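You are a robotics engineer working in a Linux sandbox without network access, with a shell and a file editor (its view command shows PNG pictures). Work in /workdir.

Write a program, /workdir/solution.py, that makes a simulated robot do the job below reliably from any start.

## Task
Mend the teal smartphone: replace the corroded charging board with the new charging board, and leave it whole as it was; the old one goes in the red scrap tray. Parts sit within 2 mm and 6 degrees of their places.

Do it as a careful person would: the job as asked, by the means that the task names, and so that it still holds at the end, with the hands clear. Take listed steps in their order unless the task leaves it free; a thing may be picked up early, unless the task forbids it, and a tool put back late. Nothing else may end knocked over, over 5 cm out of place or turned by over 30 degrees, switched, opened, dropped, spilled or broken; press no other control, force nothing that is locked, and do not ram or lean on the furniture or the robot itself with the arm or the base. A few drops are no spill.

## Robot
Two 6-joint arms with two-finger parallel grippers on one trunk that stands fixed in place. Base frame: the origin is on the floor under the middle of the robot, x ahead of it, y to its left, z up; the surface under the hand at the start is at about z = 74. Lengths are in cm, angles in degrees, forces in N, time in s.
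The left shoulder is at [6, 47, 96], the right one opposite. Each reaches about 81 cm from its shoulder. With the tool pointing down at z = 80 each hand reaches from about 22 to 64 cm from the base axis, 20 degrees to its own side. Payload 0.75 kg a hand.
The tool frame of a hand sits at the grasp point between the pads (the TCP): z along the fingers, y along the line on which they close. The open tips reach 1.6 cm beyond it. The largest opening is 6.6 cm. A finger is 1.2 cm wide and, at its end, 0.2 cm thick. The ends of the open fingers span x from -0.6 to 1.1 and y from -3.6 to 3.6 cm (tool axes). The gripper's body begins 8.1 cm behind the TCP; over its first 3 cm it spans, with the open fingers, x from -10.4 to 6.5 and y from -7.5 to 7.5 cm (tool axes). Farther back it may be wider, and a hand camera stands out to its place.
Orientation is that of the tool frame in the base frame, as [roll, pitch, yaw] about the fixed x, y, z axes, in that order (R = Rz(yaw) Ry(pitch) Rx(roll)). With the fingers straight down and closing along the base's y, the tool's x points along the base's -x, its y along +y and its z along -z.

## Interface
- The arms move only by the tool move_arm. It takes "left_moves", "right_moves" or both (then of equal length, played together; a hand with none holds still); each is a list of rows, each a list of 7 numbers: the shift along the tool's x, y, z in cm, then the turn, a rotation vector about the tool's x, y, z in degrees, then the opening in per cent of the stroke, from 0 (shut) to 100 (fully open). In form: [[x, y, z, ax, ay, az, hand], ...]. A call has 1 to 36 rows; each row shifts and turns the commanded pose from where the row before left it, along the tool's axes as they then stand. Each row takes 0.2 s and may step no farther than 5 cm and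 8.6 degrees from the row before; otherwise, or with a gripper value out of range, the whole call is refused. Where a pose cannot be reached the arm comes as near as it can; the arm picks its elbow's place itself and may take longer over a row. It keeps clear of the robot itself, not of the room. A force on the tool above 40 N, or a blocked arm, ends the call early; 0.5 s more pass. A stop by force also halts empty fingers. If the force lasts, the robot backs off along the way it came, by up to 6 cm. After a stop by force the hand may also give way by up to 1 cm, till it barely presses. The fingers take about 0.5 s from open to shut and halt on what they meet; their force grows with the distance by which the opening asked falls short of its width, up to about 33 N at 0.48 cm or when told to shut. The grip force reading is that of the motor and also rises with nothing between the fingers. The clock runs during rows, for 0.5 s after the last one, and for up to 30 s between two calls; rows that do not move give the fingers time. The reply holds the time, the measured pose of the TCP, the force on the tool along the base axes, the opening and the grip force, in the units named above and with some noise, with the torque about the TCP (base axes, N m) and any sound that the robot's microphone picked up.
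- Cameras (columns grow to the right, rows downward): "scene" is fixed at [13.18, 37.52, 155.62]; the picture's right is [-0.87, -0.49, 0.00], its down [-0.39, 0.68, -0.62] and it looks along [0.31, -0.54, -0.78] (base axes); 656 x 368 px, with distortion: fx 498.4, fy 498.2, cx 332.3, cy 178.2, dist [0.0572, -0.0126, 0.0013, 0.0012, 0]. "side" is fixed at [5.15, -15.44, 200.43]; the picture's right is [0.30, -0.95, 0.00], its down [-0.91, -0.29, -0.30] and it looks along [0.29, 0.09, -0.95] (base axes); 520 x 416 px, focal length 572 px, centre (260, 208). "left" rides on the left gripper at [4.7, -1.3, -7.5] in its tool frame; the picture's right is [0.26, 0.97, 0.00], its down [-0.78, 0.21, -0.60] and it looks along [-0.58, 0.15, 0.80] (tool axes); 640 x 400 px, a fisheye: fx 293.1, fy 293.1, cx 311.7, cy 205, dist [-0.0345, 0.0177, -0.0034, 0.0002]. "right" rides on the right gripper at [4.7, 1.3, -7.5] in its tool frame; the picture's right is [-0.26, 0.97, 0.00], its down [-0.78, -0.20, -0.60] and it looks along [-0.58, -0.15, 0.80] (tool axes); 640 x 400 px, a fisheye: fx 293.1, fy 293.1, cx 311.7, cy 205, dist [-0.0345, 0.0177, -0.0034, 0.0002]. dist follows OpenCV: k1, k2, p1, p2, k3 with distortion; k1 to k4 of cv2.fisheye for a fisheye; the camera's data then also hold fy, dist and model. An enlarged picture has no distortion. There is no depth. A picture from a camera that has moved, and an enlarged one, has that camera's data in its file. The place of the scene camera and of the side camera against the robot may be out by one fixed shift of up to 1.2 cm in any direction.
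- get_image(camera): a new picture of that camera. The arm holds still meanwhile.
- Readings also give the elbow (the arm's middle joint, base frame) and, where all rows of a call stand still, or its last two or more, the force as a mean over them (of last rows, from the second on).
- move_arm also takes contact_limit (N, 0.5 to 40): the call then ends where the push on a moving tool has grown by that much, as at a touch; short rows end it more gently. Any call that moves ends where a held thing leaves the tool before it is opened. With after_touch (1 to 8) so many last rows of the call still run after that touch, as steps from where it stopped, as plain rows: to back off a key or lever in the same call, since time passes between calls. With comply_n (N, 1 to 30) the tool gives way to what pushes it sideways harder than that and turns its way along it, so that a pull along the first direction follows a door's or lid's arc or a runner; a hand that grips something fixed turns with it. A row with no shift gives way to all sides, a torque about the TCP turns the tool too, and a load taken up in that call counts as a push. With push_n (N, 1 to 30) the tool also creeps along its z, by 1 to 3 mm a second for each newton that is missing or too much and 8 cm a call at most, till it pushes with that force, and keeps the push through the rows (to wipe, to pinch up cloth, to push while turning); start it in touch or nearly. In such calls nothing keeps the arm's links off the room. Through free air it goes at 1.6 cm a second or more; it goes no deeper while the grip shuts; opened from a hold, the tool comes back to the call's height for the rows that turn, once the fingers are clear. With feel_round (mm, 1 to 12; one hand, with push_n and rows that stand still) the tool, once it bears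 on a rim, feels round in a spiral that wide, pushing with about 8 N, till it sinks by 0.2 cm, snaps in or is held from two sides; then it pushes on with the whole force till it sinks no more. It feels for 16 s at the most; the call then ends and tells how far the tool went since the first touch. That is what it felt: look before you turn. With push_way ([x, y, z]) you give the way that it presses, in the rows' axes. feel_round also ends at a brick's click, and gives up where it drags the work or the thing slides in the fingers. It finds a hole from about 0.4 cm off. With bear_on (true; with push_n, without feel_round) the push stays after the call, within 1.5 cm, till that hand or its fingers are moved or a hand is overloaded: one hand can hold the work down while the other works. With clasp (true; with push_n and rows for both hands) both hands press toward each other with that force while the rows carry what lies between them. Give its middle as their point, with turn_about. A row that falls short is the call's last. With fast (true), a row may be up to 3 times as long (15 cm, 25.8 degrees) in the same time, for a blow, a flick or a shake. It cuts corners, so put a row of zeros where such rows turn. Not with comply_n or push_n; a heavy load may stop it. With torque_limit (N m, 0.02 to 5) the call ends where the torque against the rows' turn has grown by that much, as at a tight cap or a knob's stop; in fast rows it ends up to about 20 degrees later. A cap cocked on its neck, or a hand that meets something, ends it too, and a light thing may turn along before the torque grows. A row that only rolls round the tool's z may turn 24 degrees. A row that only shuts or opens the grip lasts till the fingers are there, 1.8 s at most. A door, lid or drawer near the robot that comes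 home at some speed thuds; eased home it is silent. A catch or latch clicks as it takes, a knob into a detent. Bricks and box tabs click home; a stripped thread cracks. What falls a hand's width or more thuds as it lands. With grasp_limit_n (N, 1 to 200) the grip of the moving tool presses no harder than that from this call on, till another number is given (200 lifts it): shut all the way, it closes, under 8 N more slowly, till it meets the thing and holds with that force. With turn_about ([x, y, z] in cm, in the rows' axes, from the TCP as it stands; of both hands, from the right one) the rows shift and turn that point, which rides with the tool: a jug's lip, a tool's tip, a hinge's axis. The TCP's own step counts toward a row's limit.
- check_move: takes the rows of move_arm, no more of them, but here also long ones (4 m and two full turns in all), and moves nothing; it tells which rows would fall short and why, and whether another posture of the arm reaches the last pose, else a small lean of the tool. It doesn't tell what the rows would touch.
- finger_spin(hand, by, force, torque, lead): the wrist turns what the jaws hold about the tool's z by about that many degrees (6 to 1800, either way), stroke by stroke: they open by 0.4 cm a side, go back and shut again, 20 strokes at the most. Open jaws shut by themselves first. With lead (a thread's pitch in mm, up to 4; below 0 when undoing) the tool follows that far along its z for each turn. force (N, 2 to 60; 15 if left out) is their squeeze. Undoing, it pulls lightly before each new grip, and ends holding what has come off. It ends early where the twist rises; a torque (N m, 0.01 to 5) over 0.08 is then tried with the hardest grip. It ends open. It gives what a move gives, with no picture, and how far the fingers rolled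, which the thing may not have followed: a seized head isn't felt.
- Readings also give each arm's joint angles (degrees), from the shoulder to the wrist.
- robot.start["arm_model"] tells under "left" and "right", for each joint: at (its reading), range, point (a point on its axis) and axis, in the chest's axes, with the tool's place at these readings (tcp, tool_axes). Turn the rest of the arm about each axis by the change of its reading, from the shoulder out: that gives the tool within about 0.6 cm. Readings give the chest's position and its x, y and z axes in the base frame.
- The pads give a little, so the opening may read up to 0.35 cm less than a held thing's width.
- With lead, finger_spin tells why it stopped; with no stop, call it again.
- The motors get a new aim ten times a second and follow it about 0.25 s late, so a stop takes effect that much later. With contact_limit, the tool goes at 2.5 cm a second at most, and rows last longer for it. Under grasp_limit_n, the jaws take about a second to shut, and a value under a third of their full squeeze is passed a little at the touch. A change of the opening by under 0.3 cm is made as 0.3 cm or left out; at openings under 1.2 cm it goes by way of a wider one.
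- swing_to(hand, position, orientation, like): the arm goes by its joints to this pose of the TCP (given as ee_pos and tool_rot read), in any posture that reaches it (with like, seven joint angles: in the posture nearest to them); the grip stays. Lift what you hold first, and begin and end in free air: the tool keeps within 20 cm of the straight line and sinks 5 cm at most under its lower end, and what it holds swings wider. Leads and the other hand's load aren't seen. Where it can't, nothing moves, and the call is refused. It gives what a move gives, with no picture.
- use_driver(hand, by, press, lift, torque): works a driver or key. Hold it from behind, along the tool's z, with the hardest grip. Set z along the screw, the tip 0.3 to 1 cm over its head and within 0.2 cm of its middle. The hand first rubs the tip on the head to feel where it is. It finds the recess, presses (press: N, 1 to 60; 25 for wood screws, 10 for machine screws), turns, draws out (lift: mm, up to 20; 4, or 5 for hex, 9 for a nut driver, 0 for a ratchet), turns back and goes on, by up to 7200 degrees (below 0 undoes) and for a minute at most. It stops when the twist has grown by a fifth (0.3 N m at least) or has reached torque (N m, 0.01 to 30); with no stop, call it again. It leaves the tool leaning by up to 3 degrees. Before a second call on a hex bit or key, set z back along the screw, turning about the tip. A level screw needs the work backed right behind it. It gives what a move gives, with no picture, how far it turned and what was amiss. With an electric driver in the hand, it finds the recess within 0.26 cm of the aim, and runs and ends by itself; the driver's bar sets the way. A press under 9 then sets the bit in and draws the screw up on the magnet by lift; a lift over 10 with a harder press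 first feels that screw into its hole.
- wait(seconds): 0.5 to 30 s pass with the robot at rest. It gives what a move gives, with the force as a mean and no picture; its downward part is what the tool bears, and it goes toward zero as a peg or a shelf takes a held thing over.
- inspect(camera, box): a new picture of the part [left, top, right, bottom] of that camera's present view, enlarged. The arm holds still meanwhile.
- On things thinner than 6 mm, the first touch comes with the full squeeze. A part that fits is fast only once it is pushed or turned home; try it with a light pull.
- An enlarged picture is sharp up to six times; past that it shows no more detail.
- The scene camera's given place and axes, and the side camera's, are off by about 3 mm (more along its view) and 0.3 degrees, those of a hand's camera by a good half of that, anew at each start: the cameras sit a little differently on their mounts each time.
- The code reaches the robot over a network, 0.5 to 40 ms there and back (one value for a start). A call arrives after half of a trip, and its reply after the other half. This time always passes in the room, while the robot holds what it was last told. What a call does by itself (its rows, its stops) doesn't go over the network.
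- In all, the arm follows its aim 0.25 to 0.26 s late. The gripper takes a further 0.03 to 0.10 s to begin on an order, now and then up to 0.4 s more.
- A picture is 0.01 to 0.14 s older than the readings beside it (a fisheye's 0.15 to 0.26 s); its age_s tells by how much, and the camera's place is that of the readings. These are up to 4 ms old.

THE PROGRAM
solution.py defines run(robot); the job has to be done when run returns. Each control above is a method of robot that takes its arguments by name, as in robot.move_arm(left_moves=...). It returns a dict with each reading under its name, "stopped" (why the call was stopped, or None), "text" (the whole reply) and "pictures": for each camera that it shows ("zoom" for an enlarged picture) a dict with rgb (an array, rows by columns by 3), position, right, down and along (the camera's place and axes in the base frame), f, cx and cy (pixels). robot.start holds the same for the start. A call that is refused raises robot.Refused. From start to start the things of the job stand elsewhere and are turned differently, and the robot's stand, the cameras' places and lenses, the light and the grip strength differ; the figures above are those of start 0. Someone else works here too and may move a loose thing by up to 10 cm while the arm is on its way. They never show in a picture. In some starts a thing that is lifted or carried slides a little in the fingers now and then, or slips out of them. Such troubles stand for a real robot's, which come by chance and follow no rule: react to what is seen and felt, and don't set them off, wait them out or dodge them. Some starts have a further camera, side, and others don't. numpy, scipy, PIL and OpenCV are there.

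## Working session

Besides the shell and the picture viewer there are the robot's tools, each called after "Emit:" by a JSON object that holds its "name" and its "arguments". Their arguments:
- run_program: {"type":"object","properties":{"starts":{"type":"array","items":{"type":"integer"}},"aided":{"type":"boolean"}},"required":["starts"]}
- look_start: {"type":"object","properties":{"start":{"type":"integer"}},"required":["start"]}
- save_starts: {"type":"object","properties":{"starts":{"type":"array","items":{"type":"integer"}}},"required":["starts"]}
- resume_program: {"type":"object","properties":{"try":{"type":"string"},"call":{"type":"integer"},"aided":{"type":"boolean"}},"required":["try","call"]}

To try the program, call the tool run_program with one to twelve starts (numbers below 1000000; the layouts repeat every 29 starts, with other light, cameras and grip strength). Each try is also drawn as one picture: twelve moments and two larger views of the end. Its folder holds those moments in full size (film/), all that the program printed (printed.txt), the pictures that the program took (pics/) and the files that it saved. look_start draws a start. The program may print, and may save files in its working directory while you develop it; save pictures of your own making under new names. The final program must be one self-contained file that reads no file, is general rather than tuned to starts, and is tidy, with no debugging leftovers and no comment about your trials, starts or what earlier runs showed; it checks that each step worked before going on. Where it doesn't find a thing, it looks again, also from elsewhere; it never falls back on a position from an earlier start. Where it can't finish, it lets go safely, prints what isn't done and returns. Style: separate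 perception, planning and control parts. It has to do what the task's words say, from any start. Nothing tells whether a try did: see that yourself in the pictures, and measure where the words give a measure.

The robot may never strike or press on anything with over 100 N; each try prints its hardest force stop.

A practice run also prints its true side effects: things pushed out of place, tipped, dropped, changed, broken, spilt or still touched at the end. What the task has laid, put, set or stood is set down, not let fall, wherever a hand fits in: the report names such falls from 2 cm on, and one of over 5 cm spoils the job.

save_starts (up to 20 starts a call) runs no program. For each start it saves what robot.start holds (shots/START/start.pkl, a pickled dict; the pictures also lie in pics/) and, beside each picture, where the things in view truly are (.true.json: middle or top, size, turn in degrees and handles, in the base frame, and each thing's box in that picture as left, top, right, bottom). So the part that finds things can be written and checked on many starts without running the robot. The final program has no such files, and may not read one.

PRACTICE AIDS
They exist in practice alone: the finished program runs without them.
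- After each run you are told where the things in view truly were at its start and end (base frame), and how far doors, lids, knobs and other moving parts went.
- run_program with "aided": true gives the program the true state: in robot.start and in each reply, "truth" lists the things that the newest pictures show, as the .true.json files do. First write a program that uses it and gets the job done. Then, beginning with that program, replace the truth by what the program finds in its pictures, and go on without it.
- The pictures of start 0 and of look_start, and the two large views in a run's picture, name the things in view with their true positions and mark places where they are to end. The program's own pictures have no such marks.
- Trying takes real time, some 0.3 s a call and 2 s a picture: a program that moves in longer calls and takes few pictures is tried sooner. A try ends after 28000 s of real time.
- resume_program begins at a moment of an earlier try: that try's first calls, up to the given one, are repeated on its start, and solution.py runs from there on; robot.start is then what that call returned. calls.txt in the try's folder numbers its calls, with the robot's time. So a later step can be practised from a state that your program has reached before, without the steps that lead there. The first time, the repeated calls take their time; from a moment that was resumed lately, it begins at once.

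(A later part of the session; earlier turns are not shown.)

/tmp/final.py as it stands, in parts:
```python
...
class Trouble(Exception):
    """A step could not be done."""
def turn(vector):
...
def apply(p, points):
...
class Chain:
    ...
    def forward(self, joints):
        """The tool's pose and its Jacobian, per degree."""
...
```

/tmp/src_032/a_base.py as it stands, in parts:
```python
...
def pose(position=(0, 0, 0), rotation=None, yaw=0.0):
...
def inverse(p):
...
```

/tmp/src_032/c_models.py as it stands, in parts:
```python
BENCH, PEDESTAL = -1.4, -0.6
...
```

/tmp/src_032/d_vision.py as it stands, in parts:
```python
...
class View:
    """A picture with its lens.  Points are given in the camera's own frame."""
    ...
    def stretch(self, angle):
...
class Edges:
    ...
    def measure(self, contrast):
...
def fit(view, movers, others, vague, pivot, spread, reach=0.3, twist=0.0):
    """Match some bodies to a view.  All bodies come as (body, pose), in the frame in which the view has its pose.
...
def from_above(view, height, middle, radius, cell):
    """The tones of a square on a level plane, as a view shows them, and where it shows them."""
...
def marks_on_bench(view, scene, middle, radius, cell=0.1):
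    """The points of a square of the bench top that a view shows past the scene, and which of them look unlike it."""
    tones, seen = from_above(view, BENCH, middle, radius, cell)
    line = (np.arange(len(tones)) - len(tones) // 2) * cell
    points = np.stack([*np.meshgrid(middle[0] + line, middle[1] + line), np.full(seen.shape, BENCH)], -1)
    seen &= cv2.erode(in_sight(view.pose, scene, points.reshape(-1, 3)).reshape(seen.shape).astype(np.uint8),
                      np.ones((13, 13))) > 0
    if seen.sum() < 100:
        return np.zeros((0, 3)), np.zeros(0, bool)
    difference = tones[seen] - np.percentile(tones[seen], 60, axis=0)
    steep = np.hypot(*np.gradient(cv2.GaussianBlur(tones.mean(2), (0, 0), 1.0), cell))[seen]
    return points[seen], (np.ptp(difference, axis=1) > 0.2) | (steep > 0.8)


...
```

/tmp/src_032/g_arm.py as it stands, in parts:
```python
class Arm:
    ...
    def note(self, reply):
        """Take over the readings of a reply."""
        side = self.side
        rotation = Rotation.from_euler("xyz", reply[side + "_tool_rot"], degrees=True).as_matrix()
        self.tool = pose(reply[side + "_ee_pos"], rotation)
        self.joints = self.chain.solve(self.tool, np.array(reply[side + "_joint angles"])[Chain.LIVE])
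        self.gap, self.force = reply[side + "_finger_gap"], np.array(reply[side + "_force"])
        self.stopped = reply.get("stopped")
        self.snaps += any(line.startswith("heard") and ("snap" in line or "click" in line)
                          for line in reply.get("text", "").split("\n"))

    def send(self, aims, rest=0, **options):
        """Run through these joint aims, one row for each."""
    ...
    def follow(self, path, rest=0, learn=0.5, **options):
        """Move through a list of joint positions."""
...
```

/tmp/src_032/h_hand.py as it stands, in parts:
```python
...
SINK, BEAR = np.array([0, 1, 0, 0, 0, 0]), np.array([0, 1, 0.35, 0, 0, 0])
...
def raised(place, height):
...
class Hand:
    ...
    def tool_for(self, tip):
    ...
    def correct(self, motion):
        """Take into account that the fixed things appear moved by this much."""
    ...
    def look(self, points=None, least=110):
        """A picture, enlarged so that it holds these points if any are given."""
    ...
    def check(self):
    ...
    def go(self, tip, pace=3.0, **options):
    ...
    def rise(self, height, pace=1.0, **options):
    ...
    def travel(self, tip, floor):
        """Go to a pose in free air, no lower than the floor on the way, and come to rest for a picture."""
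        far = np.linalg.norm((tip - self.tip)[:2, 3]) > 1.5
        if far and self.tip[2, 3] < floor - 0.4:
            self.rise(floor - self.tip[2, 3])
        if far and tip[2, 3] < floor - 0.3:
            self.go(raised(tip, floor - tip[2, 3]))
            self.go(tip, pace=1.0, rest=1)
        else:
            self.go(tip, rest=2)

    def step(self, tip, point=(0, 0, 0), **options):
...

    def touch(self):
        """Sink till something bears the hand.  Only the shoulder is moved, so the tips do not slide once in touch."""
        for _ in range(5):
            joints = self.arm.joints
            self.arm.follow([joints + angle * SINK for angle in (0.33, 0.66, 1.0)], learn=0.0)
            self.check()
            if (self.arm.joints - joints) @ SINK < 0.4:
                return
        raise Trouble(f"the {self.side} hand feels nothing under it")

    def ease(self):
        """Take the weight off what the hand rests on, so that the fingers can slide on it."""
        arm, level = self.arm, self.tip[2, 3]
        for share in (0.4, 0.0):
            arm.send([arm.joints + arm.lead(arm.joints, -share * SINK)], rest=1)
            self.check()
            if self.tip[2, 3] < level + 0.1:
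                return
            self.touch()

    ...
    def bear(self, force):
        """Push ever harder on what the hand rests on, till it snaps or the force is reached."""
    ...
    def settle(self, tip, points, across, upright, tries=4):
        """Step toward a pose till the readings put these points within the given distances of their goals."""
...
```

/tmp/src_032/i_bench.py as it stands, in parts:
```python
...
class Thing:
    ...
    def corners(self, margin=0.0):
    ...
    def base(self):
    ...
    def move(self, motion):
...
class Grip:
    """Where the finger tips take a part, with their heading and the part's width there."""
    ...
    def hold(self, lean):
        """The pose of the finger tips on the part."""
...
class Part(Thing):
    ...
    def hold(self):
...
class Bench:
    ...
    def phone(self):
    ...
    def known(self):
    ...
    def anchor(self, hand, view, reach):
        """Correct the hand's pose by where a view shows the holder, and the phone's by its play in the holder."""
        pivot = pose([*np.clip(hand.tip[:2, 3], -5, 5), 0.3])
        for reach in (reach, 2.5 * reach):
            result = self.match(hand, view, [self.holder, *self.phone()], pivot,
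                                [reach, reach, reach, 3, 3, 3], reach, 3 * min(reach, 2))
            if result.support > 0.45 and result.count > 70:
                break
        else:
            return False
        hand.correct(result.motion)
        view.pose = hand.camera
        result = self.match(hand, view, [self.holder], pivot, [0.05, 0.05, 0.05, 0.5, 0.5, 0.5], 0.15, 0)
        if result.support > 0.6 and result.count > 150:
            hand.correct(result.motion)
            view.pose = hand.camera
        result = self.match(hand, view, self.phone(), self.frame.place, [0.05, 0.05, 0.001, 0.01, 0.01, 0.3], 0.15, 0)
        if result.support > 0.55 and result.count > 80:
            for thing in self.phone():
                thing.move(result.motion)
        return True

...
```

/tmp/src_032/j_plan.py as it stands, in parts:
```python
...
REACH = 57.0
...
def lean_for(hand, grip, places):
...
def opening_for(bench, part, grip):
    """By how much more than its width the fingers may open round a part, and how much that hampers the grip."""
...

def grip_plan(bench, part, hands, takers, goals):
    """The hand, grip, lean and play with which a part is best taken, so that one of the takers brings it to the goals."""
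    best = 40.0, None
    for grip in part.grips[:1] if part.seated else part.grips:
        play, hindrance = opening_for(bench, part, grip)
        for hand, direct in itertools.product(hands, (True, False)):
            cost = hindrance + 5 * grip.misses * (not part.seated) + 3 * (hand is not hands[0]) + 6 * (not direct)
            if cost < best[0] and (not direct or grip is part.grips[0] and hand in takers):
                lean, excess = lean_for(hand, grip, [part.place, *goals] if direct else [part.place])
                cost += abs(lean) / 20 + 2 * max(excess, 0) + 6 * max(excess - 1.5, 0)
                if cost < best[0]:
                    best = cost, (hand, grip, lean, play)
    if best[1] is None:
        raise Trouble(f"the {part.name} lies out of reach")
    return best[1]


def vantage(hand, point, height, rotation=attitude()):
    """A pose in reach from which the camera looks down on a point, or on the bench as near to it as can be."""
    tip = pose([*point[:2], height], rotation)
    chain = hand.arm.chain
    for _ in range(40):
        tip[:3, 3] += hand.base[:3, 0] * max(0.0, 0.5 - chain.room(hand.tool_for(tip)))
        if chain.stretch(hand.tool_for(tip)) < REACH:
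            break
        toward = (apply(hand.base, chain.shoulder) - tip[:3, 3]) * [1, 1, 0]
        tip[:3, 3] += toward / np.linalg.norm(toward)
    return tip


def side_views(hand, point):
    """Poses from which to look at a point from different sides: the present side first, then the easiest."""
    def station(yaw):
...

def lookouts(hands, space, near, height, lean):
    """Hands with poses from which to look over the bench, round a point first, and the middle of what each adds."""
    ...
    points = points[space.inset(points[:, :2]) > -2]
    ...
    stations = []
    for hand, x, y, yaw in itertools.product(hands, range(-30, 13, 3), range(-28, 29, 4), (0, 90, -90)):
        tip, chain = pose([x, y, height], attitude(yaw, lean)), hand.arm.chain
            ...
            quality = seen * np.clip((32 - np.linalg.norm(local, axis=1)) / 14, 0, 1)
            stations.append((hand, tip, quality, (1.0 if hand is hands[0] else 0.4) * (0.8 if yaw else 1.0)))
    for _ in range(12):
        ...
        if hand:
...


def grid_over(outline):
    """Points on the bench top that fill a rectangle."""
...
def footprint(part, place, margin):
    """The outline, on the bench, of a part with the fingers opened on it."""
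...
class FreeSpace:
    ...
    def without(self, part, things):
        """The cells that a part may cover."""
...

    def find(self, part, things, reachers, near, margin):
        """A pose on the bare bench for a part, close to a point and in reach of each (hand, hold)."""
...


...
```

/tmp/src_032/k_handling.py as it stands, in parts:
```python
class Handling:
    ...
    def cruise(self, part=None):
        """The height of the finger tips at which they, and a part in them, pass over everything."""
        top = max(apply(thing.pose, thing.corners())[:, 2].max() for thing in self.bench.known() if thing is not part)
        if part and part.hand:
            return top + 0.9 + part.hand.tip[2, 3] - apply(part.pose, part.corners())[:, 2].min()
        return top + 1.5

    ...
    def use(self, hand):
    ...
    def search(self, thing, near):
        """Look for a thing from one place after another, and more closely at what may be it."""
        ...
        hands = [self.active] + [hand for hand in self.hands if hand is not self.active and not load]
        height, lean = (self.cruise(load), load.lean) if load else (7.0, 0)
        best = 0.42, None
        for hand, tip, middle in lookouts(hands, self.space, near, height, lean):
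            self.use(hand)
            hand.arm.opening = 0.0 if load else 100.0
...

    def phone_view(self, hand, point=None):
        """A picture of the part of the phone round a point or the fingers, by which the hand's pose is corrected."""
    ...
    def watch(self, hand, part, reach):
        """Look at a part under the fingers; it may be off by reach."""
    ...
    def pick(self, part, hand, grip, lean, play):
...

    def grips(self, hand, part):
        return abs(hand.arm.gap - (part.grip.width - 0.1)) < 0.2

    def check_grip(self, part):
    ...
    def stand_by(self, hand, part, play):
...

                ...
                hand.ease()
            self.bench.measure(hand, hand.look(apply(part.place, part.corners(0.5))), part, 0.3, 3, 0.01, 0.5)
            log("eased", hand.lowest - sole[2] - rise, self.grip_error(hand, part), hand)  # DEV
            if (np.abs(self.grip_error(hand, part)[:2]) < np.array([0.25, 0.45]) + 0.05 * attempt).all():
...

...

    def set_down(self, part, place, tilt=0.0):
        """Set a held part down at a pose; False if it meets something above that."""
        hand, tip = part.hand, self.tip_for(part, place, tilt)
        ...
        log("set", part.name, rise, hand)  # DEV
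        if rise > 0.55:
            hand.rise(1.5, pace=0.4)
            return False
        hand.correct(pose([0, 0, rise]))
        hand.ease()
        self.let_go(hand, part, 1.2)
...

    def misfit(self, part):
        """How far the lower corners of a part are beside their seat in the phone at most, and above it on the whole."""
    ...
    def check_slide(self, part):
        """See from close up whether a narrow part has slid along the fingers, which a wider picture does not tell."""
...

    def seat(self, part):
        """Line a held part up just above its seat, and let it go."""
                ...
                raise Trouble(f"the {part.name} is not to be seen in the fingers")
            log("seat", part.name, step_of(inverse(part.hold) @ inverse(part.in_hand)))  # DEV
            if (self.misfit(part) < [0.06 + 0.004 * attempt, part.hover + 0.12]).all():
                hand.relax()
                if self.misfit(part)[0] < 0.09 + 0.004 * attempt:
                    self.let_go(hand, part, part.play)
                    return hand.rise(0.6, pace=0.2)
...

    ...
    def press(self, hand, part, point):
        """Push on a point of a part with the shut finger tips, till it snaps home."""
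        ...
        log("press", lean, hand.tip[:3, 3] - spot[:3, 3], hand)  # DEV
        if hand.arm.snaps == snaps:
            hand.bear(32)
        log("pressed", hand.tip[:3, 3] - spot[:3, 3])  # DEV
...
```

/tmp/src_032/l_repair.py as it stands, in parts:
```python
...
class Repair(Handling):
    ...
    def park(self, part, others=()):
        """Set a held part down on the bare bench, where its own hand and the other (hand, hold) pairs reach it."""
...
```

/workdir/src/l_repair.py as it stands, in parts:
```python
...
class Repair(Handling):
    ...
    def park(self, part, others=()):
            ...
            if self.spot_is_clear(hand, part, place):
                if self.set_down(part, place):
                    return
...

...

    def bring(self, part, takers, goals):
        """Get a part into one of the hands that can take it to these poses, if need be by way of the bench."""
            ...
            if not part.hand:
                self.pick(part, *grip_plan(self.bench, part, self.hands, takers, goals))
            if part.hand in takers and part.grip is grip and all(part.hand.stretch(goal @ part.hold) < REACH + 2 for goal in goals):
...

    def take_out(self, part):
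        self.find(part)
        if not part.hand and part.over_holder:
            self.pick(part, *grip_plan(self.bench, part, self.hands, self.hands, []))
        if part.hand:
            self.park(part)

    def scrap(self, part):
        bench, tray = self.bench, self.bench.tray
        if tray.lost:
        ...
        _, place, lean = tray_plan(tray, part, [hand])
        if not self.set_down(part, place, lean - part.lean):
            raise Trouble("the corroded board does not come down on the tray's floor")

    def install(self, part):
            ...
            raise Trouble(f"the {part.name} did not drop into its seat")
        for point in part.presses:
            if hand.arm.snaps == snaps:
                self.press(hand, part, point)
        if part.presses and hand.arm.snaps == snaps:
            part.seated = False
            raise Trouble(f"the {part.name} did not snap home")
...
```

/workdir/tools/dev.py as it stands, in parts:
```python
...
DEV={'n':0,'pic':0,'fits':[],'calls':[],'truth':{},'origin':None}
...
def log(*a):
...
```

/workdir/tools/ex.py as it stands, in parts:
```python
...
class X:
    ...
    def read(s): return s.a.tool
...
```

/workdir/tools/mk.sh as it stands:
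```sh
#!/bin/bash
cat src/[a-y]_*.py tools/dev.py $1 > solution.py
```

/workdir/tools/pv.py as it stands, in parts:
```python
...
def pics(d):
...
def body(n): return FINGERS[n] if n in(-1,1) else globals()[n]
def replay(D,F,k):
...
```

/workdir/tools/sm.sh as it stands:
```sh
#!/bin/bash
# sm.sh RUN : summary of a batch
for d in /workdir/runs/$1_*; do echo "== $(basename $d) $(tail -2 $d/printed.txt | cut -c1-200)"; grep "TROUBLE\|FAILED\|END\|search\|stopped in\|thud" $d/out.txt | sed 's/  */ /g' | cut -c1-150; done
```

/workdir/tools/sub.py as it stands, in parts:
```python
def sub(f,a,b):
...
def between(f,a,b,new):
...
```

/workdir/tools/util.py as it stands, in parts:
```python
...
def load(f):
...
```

View /workdir/view/a.png

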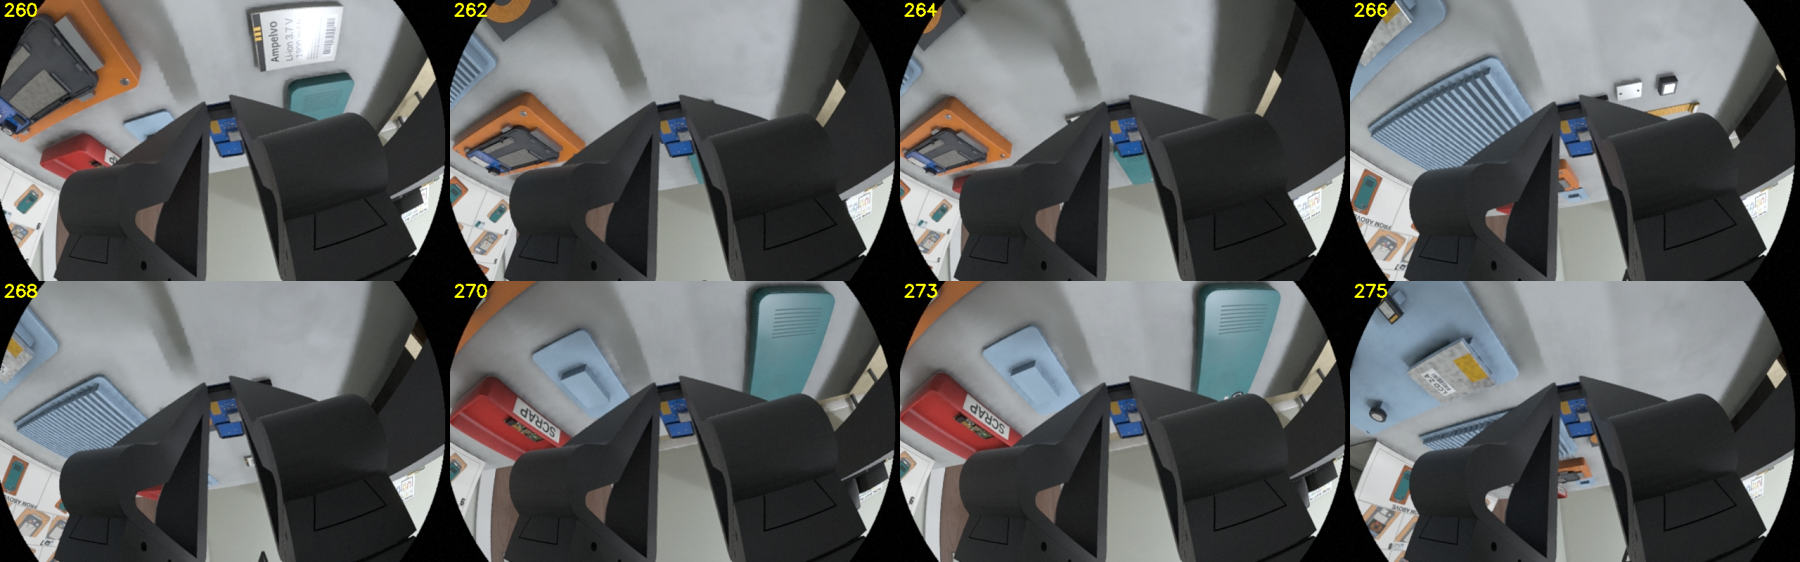

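```bash
cd /workdir && cat tools/dv.py | head -30; cat > /tmp/b2.py <<'E'
exec(open('/workdir/tools/pv.py').read().split("if __name__")[0])
import sys
d='/workdir/runs/'+sys.argv[1];D,F=pics(d)
org=D['origin'];ims=[]
for c in map(int,sys.argv[2:]):
    v=View(load(F[c]));v.pose=pose(-org)@v.pose
    mid=v.pose[:2,3]+v.pose[:2,2]*4
    tones,seen=from_above(v,BENCH,mid,12,0.1)
    g=cv2.GaussianBlur(tones.mean(2),(0,0),1.0)
    steep=np.hypot(*np.gradient(g,0.1))
    a=np.clip(np.exp(tones)-18,0,255).astype(np.uint8)[...,::-1]
    b=np.zeros_like(a);b[steep>0.8]=(255,0,0);b[steep>1.3]=(0,255,0);b[steep>1.8]=(0,255,255);b[steep>2.4]=(0,0,255)
    ims.append(np.r_[a,b])
im=np.concatenate(ims,1);cv2.imwrite('/workdir/view/a.png',cv2.resize(im,None,fx=1.6,fy=1.6,interpolation=cv2.INTER_NEAREST))
E
python3 /tmp/b2.py 032_start137 260 262 264 266 268
```

```text
import sys,glob,os,json,pickle
sys.path.insert(0,'/workdir/tools')
from util import load,last,mont
for f in sorted(glob.glob('/workdir/src/[a-y]_*.py')): exec(compile(open(f).read(),f,'exec'))
np.set_printoptions(precision=3,suppress=True,linewidth=200)
def overlay(view,scene,targets,vague=(),gain=1.0,scale=1.0):
    im=(255*(view.rgb[...,::-1]/255.)**(1/gain)).astype(np.uint8).copy()
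    if scale!=1: im=cv2.resize(im,None,fx=scale,fy=scale,interpolation=cv2.INTER_CUBIC)
    e=Edges(view,scene,targets,np.eye(4),0.05,limit=4000,vague=vague)
    if e.count:
        pl,s=e.nearest(np.zeros(e.count),1.0)
        for p,a,b in zip(e.pixels,pl,s):
            cv2.circle(im,tuple(int(round(x)) for x in ((p+0.5)*scale-0.5)*16),16,(0,255,0) if abs(a)<1.5 and b>0.3 else (0,0,255),-1,cv2.LINE_AA,4)
    return im
def top(view,frame,z,xr,yr,s=60,grid=1.0,gain=1.0):
    xs=np.arange(xr[0],xr[1],1/s);ys=np.arange(yr[1],yr[0],-1/s)
    X,Y=np.meshgrid(xs,ys);P=np.stack([X,Y,np.full_like(X,z)],-1)
    u=view.project(apply(frame,P)).astype(np.float32)
    im=cv2.remap(view.rgb,u[...,0],u[...,1],cv2.INTER_CUBIC)[...,::-1].copy()
    if gain!=1: im=(255*(im/255.)**(1/gain)).astype(np.uint8)
    if grid:
        o=im.copy()
        gx=np.arange(np.ceil(xr[0]/grid)*grid,xr[1],grid);gy=np.arange(np.ceil(yr[0]/grid)*grid,yr[1],grid)
        for x in gx: k=int(round((x-xr[0])*s)); cv2.line(o,(k,0),(k,im.shape[0]),(0,255,255),1)
        for y in gy: k=int(round((yr[1]-y)*s)); cv2.line(o,(0,k),(im.shape[1],k),(0,255,255),1)
        im=cv2.addWeighted(im,0.75,o,0.25,0)
        for x in gx: cv2.putText(im,f'{x:.3g}' if abs(x)>1e-6 else '0',(int(round((x-xr[0])*s))+1,10),0,0.38,(0,255,255))
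        for y in gy: cv2.putText(im,f'{y:.3g}' if abs(y)>1e-6 else '0',(0,int(round((yr[1]-y)*s))-2),0,0.38,(0,255,255))
    return im
def mount0(side):
```

View /workdir/view/a.png

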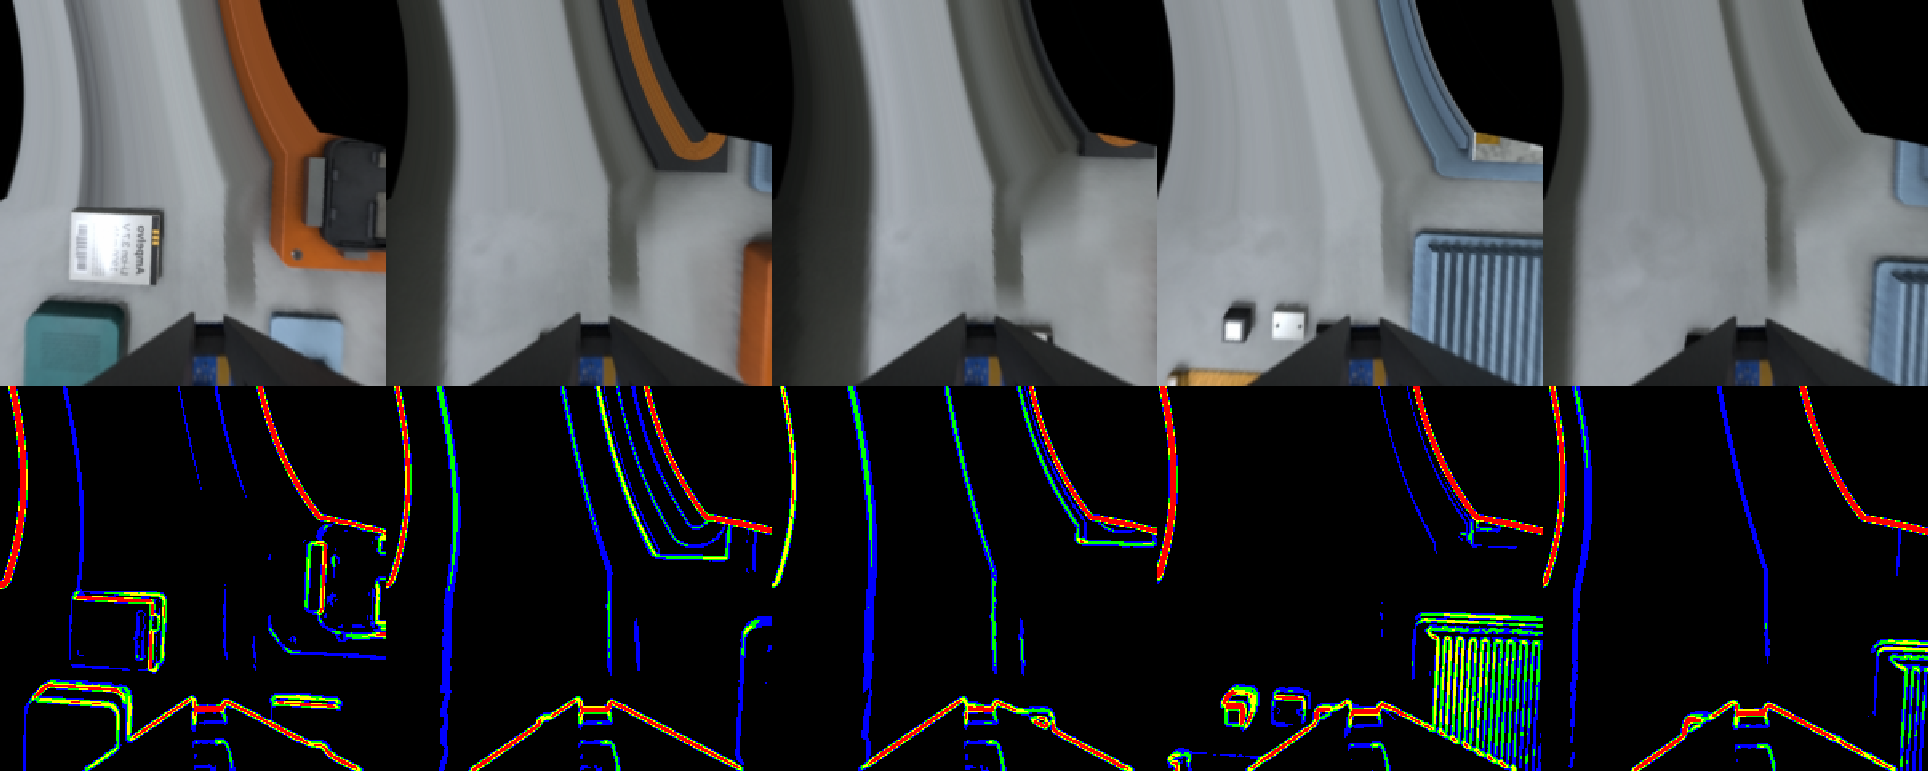

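```bash
cd /workdir && cat > /tmp/b3.py <<'E'
exec(open('/workdir/tools/pv.py').read().split("if __name__")[0])
rng=np.random.default_rng(0);R=[]
for d in sorted(glob.glob('/workdir/runs/032_*')):
    D,F=pics(d)
    ks=[k for k,f in enumerate(D['fits']) if f['movers'][0][0]=='HOLDER' and len(f['movers'])>1 and f['call']>10]
    S=np.array([D['fits'][k]['support'] for k in ks])
    W=[]
    for k in rng.choice(ks,10):
        v,f,mv,ot,vg=replay(D,F,k)
        a=rng.uniform(0,6.28);off=pose([0.9*np.cos(a),0.9*np.sin(a),0])
        v.pose=off@v.pose
        r=fit(v,mv,ot,[(b,off@p) for b,p in vg],f['pivot'],f['spread'],f['reach'],f['twist'])
        err=np.linalg.norm((r.motion@inverse(off@f['motion']))[:2,3])
        W.append((round(r.support,2),round(err,2)))
    print(d[-3:],len(ks),'support pct',np.percentile(S,[0,5,25,50]).round(2),'wrong',sorted([w[0] for w in W if w[1]>0.2])[::-1])
E
python3 /tmp/b3.py
```

```text
132 79 support pct [0.55 0.66 0.73 0.78] wrong [0.37, 0.36, 0.32, 0.31, 0.3, 0.14, 0.12, 0.09, 0.07]
133 74 support pct [0.6  0.63 0.76 0.79] wrong [0.34, 0.28, 0.27, 0.23, 0.19, 0.17, 0.08, 0.07]
134 76 support pct [0.6  0.64 0.72 0.77] wrong [0.48, 0.34, 0.29, 0.27, 0.12, 0.12]
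135 119 support pct [0.43 0.47 0.7  0.76] wrong [0.64, 0.48, 0.42, 0.31, 0.24, 0.14, 0.11, 0.05]
137 87 support pct [0.51 0.62 0.73 0.8 ] wrong [0.74, 0.44, 0.32, 0.29, 0.28, 0.27, 0.21, 0.15, 0.03, 0.02]
138 70 support pct [0.58 0.6  0.74 0.79] wrong [0.51, 0.46, 0.4, 0.4, 0.24, 0.18, 0.18, 0.16]
139 36 support pct [0.35 0.62 0.72 0.86] wrong [0.6, 0.45, 0.34, 0.22, 0.17, 0.16, 0.03]
140 69 support pct [0.59 0.62 0.7  0.76] wrong [0.57, 0.48, 0.35, 0.3, 0.22, 0.18, 0.09, 0.04]
141 125 support pct [0.03 0.59 0.68 0.75] wrong [0.5, 0.35, 0.25, 0.21, 0.21, 0.17, 0.15, 0.08, 0.05]
142 74 support pct [0.53 0.59 0.69 0.75] wrong [0.55, 0.52, 0.48, 0.32, 0.27, 0.17, 0.07, 0.04]
```

```bash
cd /workdir && tools/sm.sh 032 | grep -v "search" | head -60; grep -h "spot back cover\|lies back cover\|T .*cover" runs/032_start134/out.txt | sed 's/.*\(cover [^|]*\).*/\1/' ; grep -ih "moved\|someone\|pushed" runs/03[12]_*/*.txt | grep -v "^[0-9]" | sort | uniq | head
```

```text
== 032_start132 
210 TROUBLE the corroded board is not where it was
END call 595 real 1084
== 032_start133 
436 TROUBLE the charging coil did not drop into its seat
END call 506 real 994
== 032_start134 FAILED Trouble('the back cover is not to be seen')
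128 !! ['stopped in row 1 (left hand): the held thing left the tool; the commanded pose is now the measured one'] stopped in row 1 (left hand): the he
128 TROUBLE the left arm stopped: stopped in row 1 (left hand): the held thing left the tool; the commanded pose is now the measured one
453 TROUBLE the back cover is not where it was
490 TROUBLE the back cover is not to be seen
520 TROUBLE the back cover is not to be seen
551 TROUBLE the back cover is not to be seen
581 TROUBLE the back cover is not to be seen
FAILED Traceback (most recent call last):
== 032_start135 
400 TROUBLE the holder is not to be seen
411 TROUBLE the holder is not to be seen
530 TROUBLE the charging coil did not drop into its seat
575 TROUBLE the charging coil did not drop into its seat
611 TROUBLE the charging coil did not drop into its seat
END call 683 real 1254
== 032_start137 
270 TROUBLE no bare place is to be found for the new board
376 TROUBLE the link cable did not drop into its seat
END call 671 real 1219
== 032_start138 
309 TROUBLE the loudspeaker is not where it was
END call 495 real 981
== 032_start139 FAILED Trouble('the new board is not to be seen in the fingers')
290 TROUBLE the new board is not to be seen in the fingers
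293 TROUBLE the new board is not to be seen in the fingers
296 TROUBLE the new board is not to be seen in the fingers
299 TROUBLE the new board is not to be seen in the fingers
302 TROUBLE the new board is not to be seen in the fingers
FAILED Traceback (most recent call last):
== 032_start140 
END call 490 real 943
== 032_start141 FAILED Trouble('the back cover is not where it was')
248 TROUBLE the fingers did not close on the new board
547 TROUBLE the charging coil did not drop into its seat
604 !! ['heard: pop', 'stopped in row 10 (right hand): the force on the tool passed its limit at 48 N (the readings are from after the stop); the comm
604 TROUBLE the right arm stopped: stopped in row 10 (right hand): the force on the tool passed its limit at 48 N (the readings are from after the sto
688 TROUBLE the back cover cannot be lined up with its seat
742 TROUBLE the back cover did not drop into its seat
798 TROUBLE the holder is not to be seen
801 TROUBLE the back cover is not where it was
FAILED Traceback (most recent call last):
== 032_start142 
END call 542 real 1041
cover [-14.5    0.    -0.92] -90.0 1
cover 0,0,0.9 y0 t0 z0.5 
cover [-14.39   0.23  -0.76] -90.35 0.56
cover -14.5,0.1,-0.9 y270 t0 z-1.4 
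cover -23.2,0.3,-0.9 y262 t0 z-1.4 
```

```bash
cd /workdir && cat > /tmp/e1.py <<'E'
exec(open('/workdir/tools/sub.py').read())
# C: net snaps
sub('g_arm.py','''        self.snaps += any(line.startswith("heard") and ("snap" in line or "click" in line)
                          for line in reply.get("text", "").split("\\n"))
''','''        heard = " ".join(line for line in reply.get("text", "").split("\\n") if line.startswith("heard"))
        self.snaps += heard.count("snap") + heard.count("click") - heard.count("pop")
''')
# A: touch
between('h_hand.py','    def touch(self):','    def ease(self):','''    def touch(self):
        """Sink till something bears the hand.  Only the shoulder is moved, so the tips do not slide once in touch."""
        arm = self.arm
        for _ in range(5):
            joints, level = arm.joints, self.tip[2, 3]
            drop_per_degree = -arm.chain.forward(joints)[1][2] @ SINK
            arm.follow([joints + angle * SINK for angle in (0.33, 0.66, 1.0)], learn=0.0)
            self.check()
            if (arm.joints - joints) @ SINK < 0.4 or level - self.tip[2, 3] < 0.3 * drop_per_degree:
                return
        raise Trouble(f"the {self.side} hand feels nothing under it")

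    def slide(self, shift):
        """Move along what the hand rests on, bearing on it with a few newtons."""
        path = self.arm.line(self.tool_for(pose(shift) @ self.tip), 0.5)
        self.arm.follow([joints + 0.8 * SINK for joints in path], rest=1, learn=0.0)
        self.check()

''')
sub('h_hand.py','''        if far and tip[2, 3] < floor - 0.3:
            self.go(raised(tip, floor - tip[2, 3]))
            self.go(tip, pace=1.0, rest=1)
        else:
            self.go(tip, rest=2)
''','''        if far and tip[2, 3] < floor - 0.3:
            self.go(raised(tip, floor - tip[2, 3]), pace)
            self.go(tip, pace=1.0, rest=1)
        else:
            self.go(tip, pace, rest=2)
''')
sub('h_hand.py','''        far = np.linalg.norm((tip - self.tip)[:2, 3]) > 1.5
''','''        far, pace = np.linalg.norm((tip - self.tip)[:2, 3]) > 1.5, 3.0 if self.arm.opening else 2.0
''')
# G
sub('d_vision.py','(steep > 0.8)','(steep > 1.7)')
# F
between('i_bench.py','        for reach in (reach, 2.5 * reach):','        hand.correct(result.motion)\n        view.pose = hand.camera\n        result = self.match(hand, view, [self.holder], ','''
        def match(reach):
            return self.match(hand, view, [self.holder, *self.phone()], pivot,
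                              [reach, reach, reach, 3, 3, 3], reach, 3 * min(reach, 2))

        result = match(reach)
        if result.support < 0.62:
            wider = match(2.5 * reach)
            result = wider if wider.support > result.support + 0.06 else result
        if result.support < (0.38 if reach < 1 else 0.45) or result.count < 70:
            return False
''')
# B
sub('k_handling.py','''            return top + 0.9 + part.hand.tip[2, 3] - apply(part.pose, part.corners())[:, 2].min()
''','''            corners = apply(part.pose, part.corners()) - part.hand.tip[:3, 3]
            swing = 0.15 * np.linalg.norm(corners[:, :2], axis=1).max()
            return max(top + 0.9, min(top + 0.9 + swing, BENCH + 4.6)) - corners[:, 2].min()
''')
sub('k_handling.py','''        """The height of the finger tips at which they, and a part in them, pass over everything."""''',
'''        """The height of the finger tips at which they, and a part that may swing in them, pass over everything."""''')
between('k_handling.py','    def seat(self, part):','            log("seat"','''    def find_in_fingers(self, part, view, reaches):
        """Correct the pose of a held part by a view; it may have slid in the fingers or swung round them."""
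        hand, before = part.hand, part.in_hand
        for reach, swing in [(reach, 0) for reach in reaches] + [(1.0, swing) for swing in (7, -7, 14, -14)]:
            part.in_hand = pose(rotation=turn([0, swing, 0])) @ before
            if self.bench.measure(hand, view, part, reach, 10 * reach, 0.1 * reach, 3 * reach):
                return
        part.in_hand = before
        raise Trouble(f"the {part.name} is not to be seen in the fingers")

    def seat(self, part):
        """Line a held part up just above its seat, and let it go."""
        bench, hand = self.bench, part.hand
        above = bench.frame.place @ inverse(part.in_hand)
        above[2, 3] = self.cruise(part)
        hand.travel(above, above[2, 3])
        self.check_slide(part)
        for attempt in range(15):
            self.check_grip(part)
            self.find_in_fingers(part, self.phone_view(hand), (0.4, 1.0) if attempt == 0 else (0.2, 0.5, 1.0))
''')
sub('k_handling.py','''                if self.misfit(part)[0] < 0.09 + 0.004 * attempt:
''','''                if (self.misfit(part) < [0.09 + 0.004 * attempt, part.hover + 0.2]).all():
''')
sub('k_handling.py','''            self.bench.measure(hand, hand.look(apply(part.place, part.corners(0.5))), part, 0.3, 3, 0.01, 0.5)
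''','''            view = hand.look(apply(part.place, part.corners(0.7)))
            if not any(self.bench.measure(hand, view, part, reach, 10 * reach, 0.01, 0.5) for reach in (0.3, 0.8)):
                hand.rise(1.2, pace=0.3, rest=2)
                self.watch(hand, part, 1.0)
                if attempt < 2:
                    continue
                break
''')
sub('k_handling.py','''    def set_down(self, part, place, tilt=0.0):
        """Set a held part down at a pose; False if it meets something above that."""''','''    def set_down(self, part, place, slack, tilt=0.0):
        """Set a held part down at a pose; False if it meets something higher above that than the slack."""''')
sub('k_handling.py','        if rise > 0.55:','        if rise > slack:')
sub('k_handling.py','''        hand.correct(pose([0, 0, rise]))
''','''        hand.correct(pose([0, 0, min(rise, 0.5)]))
''')
sub('l_repair.py','self.set_down(part, place):','self.set_down(part, place, 0.55 + 0.15 * attempt):')
sub('l_repair.py','self.set_down(part, place, lean - part.lean):','self.set_down(part, place, 0.55 + 0.2 * self.failures, lean - part.lean):')
sub('l_repair.py','''        self.find(part)
        self.bring(part, self.hands, [self.bench.frame.place])
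''','''        if part.hand:
            self.park(part)
        self.find(part)
        self.bring(part, self.hands, [self.bench.frame.place])
''')
sub('l_repair.py','''        for point in part.presses:
            if hand.arm.snaps == snaps:
                self.press(hand, part, point)
        if part.presses and hand.arm.snaps == snaps:
''','''        for point in 2 * list(part.presses):
            if hand.arm.snaps <= snaps:
                self.press(hand, part, point)
        if part.presses and hand.arm.snaps <= snaps:
''')
sub('k_handling.py','''        if hand.arm.snaps == snaps:
            hand.bear(32)''','''        if hand.arm.snaps <= snaps:
            hand.bear(32)''')
# D
sub('j_plan.py','def lookouts(hands, space, near, height, lean):','def lookouts(hands, space, near, height, stances):')
sub('j_plan.py','''    for hand, x, y, yaw in itertools.product(hands, range(-30, 13, 3), range(-28, 29, 4), (0, 90, -90)):''',
'''    for hand, x, y, (yaw, lean) in itertools.product(hands, range(-30, 13, 3), range(-28, 29, 4), stances):''')
sub('j_plan.py','''(0.8 if yaw else 1.0)))''','''(1.0 if (yaw, lean) == stances[0] else 0.8)))''')
sub('k_handling.py','''        height, lean = (self.cruise(load), load.lean) if load else (7.0, 0)
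        best = 0.42, None
        for hand, tip, middle in lookouts(hands, self.space, near, height, lean):''','''        height, lean = (self.cruise(load), load.lean) if load else (7.0, 0)
        stances = [(0, lean), (90, lean), (-90, lean)] + ([] if load else [(0, -25)])
        best = 0.42, None
        for hand, tip, middle in lookouts(hands, self.space, near, height, stances):''')
between('j_plan.py','def grip_plan(','def vantage(','''def grip_plan(bench, part, hands, takers, goals):
    """How hard it is to take a part so that one of the takers brings it to the goals, and the hand, grip, lean and play."""
    best = np.inf, None
    for grip in part.grips[:1] if part.seated else part.grips:
        play, hindrance = opening_for(bench, part, grip)
        for hand, direct in itertools.product(hands, (True, False)):
            cost = hindrance + 5 * grip.misses * (not part.seated) + 3 * (hand is not hands[0]) + 6 * (not direct)
            if cost < best[0] and (not direct or grip is part.grips[0] and hand in takers):
                lean, excess = lean_for(hand, grip, [part.place, *goals] if direct else [part.place])
                cost += abs(lean) / 20 + 2 * max(excess, 0) + 6 * max(excess - 1.5, 0)
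                if cost < best[0] and excess < 3:
                    best = cost, (hand, grip, lean, play)
    return best


def drag_plan(bench, space, part, hands):
    """For a part that cannot be gripped where it lies: a hand, the pose of its shut tips on it, and a shift that frees it."""
    free, grip = space.without(part, bench.known()), part.grips[0]
    points, top = grid_over(footprint(part, part.place, 0.2)), apply(part.place, [*part.body.middle[:2], part.body.high[2]])
    shifts = [turn([0, 0, heading]) @ [length, 0, 0] for length in (3, 5, 7, 9) for heading in range(0, 360, 30)]
    for shift in sorted(shifts, key=lambda shift: np.linalg.norm(shift) + 60 * space.clutter(free, points + shift)):
        after = pose(shift) @ part.place
        if any(lean_for(hand, grip, [pose(1.2 * shift) @ part.place])[1] < 0.3 and hand.stretch(after @ grip.hold(0)) < np.inf
               for hand in hands):
            for lean, hand, yaw in itertools.product((0, -15, 15, -30, 30, -45, 45), hands, (0, 45, -45)):
                tip = Grip(top, yaw, 0).hold(lean)
                if all(hand.stretch(pose(way) @ tip) < REACH + 1 for way in ([-1, 0, 0], [0, 0, 2], shift)):
                    return hand, tip, shift
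    raise Trouble(f"the {part.name} lies out of reach")


''')
sub('j_plan.py','''    def find(self, part, things, reachers, near, margin):''','''    def clutter(self, free, points):
        """The share of some points that do not lie in free cells."""
        column, row = np.clip(np.rint(points[:, :2] / self.CELL).astype(int) + len(free) // 2, 0, len(free) - 1).T
        return 1 - free[row, column].mean()

    def find(self, part, things, reachers, near, margin):''')
sub('k_handling.py','''    def grips(self, hand, part):''','''    def drag(self, part):
        """Slide a part over the bench, under the shut finger tips, to where it can be gripped."""
        hand, tip, shift = drag_plan(self.bench, self.space, part, self.hands)
        on_part = inverse(part.place) @ tip
        self.use(hand)
        hand.arm.opening = 100.0
        hand.travel(raised(tip, 2.0), self.cruise())
        self.watch(hand, part, 1.0)
        hand.grip(0)
        hand.settle(raised(part.place @ on_part, 0.4), [(0, 0, 0)], 0.2, 0.2)
        hand.touch()
        log("drag", part.name, shift, hand)  # DEV
        hand.slide(shift)
        log("dragged", hand)  # DEV
        hand.rise(1.5, pace=0.3)
        part.move(pose(shift))
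        for grip in part.grips:
            grip.misses = 0
        self.search(part, part.middle)

    def grips(self, hand, part):''')
sub('l_repair.py','''    def bring(self, part, takers, goals):''','''    def take(self, part, takers, goals):
        """Pick a part up; if it lies awkwardly on the bench, slide it free first."""
        cost, plan = grip_plan(self.bench, part, self.hands, takers, goals)
        if cost > 18 and apply(part.place, part.base())[:, 2].min() < BENCH + 0.3:
            self.drag(part)
            cost, plan = grip_plan(self.bench, part, self.hands, takers, goals)
        if plan is None:
            raise Trouble(f"the {part.name} lies out of reach")
        self.pick(part, *plan)

    def bring(self, part, takers, goals):''')
sub('l_repair.py','self.pick(part, *grip_plan(self.bench, part, self.hands, takers, goals))','self.take(part, takers, goals)')
sub('l_repair.py','self.pick(part, *grip_plan(self.bench, part, self.hands, self.hands, []))','self.take(part, self.hands, [])')
E
python3 /tmp/e1.py && tools/final.sh /tmp/final.py && python3 tools/names.py /tmp/final.py | grep -v "unused local"; grep "=====" runs/032_start134/out.txt | tail -2; grep -n "^ *4[45][0-9]\b" runs/032_start134/calls.txt | cut -c1-100 | head -12
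```

```text
unused globals ['STOP_GREY', 'run', 'finger']
attrs never read set()
long lines 5 max 133
===== 13 fit the charging coil call 416 real 796 cpu 57
===== 14 fit the back cover call 451 real 853 cpu 60
440:440 491.9 s move_arm
441:441 493.0 s move_arm
442:442 494.1 s move_arm
443:443 494.1 s inspect
444:444 495.2 s move_arm
445:445 496.3 s move_arm
446:446 497.4 s move_arm
447:447 498.2 s move_arm
448:448 499.5 s move_arm
449:449 499.5 s inspect
450:450 503.3 s move_arm
451:451 503.3 s inspect
```

```bash
cd /workdir && echo '{"resume":"032_start134/s14.pkl"}' > dev.json && tools/mk.sh
```

```text
(no output)
```

Emit:
{"name": "resume_program", "arguments": {"try": "032_start134", "call": 451, "aided": true}}

```text
start 134: the program ran to its end; ended at 809 s after 132 calls; force stops 0; side effects: none; picture: runs/033_start134/film.png
truly, at the start (base frame, cm): new charging board middle [38.0, 13.0, 75.3], turned -90.0 degrees; smartphone frame middle [43.8, 0.5, 76.0], turned -90.0 degrees; teal back cover middle [43.8, 0.5, 76.3], turned -90.0 degrees; scrap top [49.7, 12.4, 74.4], turned -112.0 degrees; red scrap tray middle [49.7, 12.4, 75.1], turned -112.0 degrees; display module middle [40.5, -26.2, 75.3], turned -90.0 degrees; earpiece capsule middle [40.5, -32.3, 75.3], turned -90.0 degrees; round loudspeaker middle [51.0, -26.2, 75.4], turned -90.0 degrees; white torch lamp middle [40.5, -37.0, 75.4], turned -90.0 degrees; grey chassis middle [53.0, -34.0, 75.7], turned -90.0 degrees; rubber keypad middle [40.5, -43.0, 75.4], turned -90.0 degrees; smartphone leaflet middle [72.1, -3.2, 87.3], turned -84.0 degrees
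truly, at the end (base frame, cm): new charging board middle [38.8, 0.5, 75.9], turned -90.0 degrees; white battery middle [42.9, 0.5, 76.0], turned -90.0 degrees; square loudspeaker middle [38.8, 2.1, 76.2], turned -92.0 degrees; charging coil middle [43.0, 0.5, 76.2], turned -90.0 degrees; smartphone frame middle [43.8, 0.5, 76.0], turned -90.0 degrees; amber link cable middle [42.8, -0.3, 75.9], turned -90.0 degrees; connector guard middle [38.8, -0.1, 76.4], turned -90.0 degrees; teal back cover middle [20.6, 0.8, 74.5], turned 172.0 degrees; corroded charging board middle [49.7, 12.3, 74.6], turned -89.0 degrees; scrap top [49.7, 12.4, 74.4], turned -112.0 degrees; white torch lamp middle [40.5, -37.0, 75.4], turned -90.0 degrees; rubber keypad middle [40.5, -43.0, 75.4], turned -90.0 degrees; earpiece capsule middle [40.5, -32.3, 75.3], turned -90.0 degrees; display module middle [40.5, -26.2, 75.3], turned -90.0 degrees; grey chassis middle [53.0, -34.0, 75.7], turned -90.0 degrees; front housing middle [53.0, -43.0, 75.6], turned -90.0 degrees
FAILED Trouble('the back cover is not to be seen')
```

```bash
cd /workdir && cat runs/033_start134/out.txt | cut -c1-170 | head -30; grep -v move_arm runs/033_start134/calls.txt | tail -n +100 | head -30 | tr '\n' ';'
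```

```text
===== 14 fit the back cover call 451 real 0 cpu 1
453 resembles back cover 0.05
453 TROUBLE the back cover is not where it was
468 search back cover [-15.  -4.   7.] yaw -90.0 0.19 0.17 [-25.47   0.1   -0.96] 91.92 0.24
478 calibrate 0.84 [-0.07 -0.23  0.09]
481 calibrate 0.92 [ 0.    0.   -0.01]
490 TROUBLE the back cover is not to be seen
504 search back cover [-15.  -4.   7.] yaw -90.0 0.19 0.18 [-25.52   0.16  -0.93] 92.08 0.17
520 TROUBLE the back cover is not to be seen
534 search back cover [-15.  -4.   7.] yaw -90.0 0.19 0.18 [-25.53   0.15  -0.89] 91.92 0.28
550 TROUBLE the back cover is not to be seen
564 search back cover [-15.  -4.   7.] yaw -90.0 0.22 0.18 [-25.51   0.18  -0.88] 91.78 0.27
580 TROUBLE the back cover is not to be seen
FAILED Traceback (most recent call last):
  File "solution.py", line 2049, in run
    job.attempt(step,*args) if hasattr(job,'attempt') else step(*args)
    ~~~~~~~~~~~^^^^^^^^^^^^
  File "solution.py", line 1925, in attempt
    return step(*arguments)
  File "solution.py", line 1904, in install
    self.find(part)
    ~~~~~~~~~^^^^^^
  File "solution.py", line 1839, in find
    self.search(part, part.middle)
    ~~~~~~~~~~~^^^^^^^^^^^^^^^^^^^
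  File "solution.py", line 1459, in search
    raise Trouble(f"the {thing.name} is not to be seen")
<run_path>.Trouble: the back cover is not to be seen

   T new -5,0,0.5 y0 t0 z0.3 | battery -0.9,0,0.6 y0 t0 z0.4 | spk -5,1.6,0.8 y-2 t0 z0.4 | coil -0.8,0,0.8 y0 t0 z0.6 | frame 0,0,0.6 y0 t0 z0.0 | cable -1,-0.8,0.5 y0 t
407 456.9 s inspect;410 459.4 s inspect;420 470.8 s inspect;423 473.1 s inspect;428 477.5 s inspect;434 485.2 s inspect;437 488.1 s inspect;443 494.1 s inspect;449 499.5 s inspect;451 503.3 s inspect;453 509.4 s inspect;457 515.8 s get_image;459 519.6 s get_image;461 524.2 s get_image;463 531.1 s get_image;465 538.5 s get_image;467 544.9 s get_image;468 546.6 s inspect;470 550.8 s get_image;472 555.9 s get_image;474 561.7 s get_image;478 570.5 s inspect;479 570.5 s get_image;481 572.8 s inspect;482 572.9 s get_image;484 576.2 s get_image;488 583.4 s get_image;490 587.1 s get_image;493 593.0 s get_image;495 596.5 s get_image;
```

```bash
cd /workdir && python3 tools/pv.py 033_start134 457 459 461 463 465 467 468 470 472 474 484 488; python3 /tmp/b1.py 033_start134 454 490 | grep -v "inspect\|get_im" | sed 's/sum.*op/op/;s/F \[.*//' | tr '\n' ';'
```

```text
454 l 1 op 100 pos [29.79  2.24 79.5 ] ;455 l 4 op 100 pos [29.82  2.35 82.89] ;456 l 15 op 100 pos [29.34  0.53 83.81] ;458 l 4 op 100 pos [29.28 -3.61 83.73] ;460 l 7 op 100 pos [30.14  4.   83.96] ;462 l 22 op 100 pos [28.77 -3.86 83.58] ;464 l 24 op 100 pos [35.37  4.06 84.12] ;466 l 16 op 100 pos [28.76 -2.96 83.64] ;469 l 18 op 100 pos [49.99 12.38 83.69] ;471 l 9 op 100 pos [35.    0.44 83.94] ;473 l 11 op 100 pos [53.18 16.34 83.48] ;475 l 1 op 100 pos [53.1  16.31 84.76] ;476 l 10 op 100 pos [35.99 37.55 96.22] ;477 r 14 op 100 pos [37.53 -2.94 90.98] ;480 r 6 op 100 pos [29.16  0.9  86.19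] ;483 r 11 op 100 pos [ 46.81 -15.29  83.93] ;485 r 1 op 100 pos [ 46.81 -15.27  85.11] ;486 r 9 op 100 pos [ 35.96 -37.78  95.98] ;487 l 15 op 100 pos [29.74  4.47 83.41] ;489 l 8 op 100 pos [47.37  8.38 83.63] ;
```

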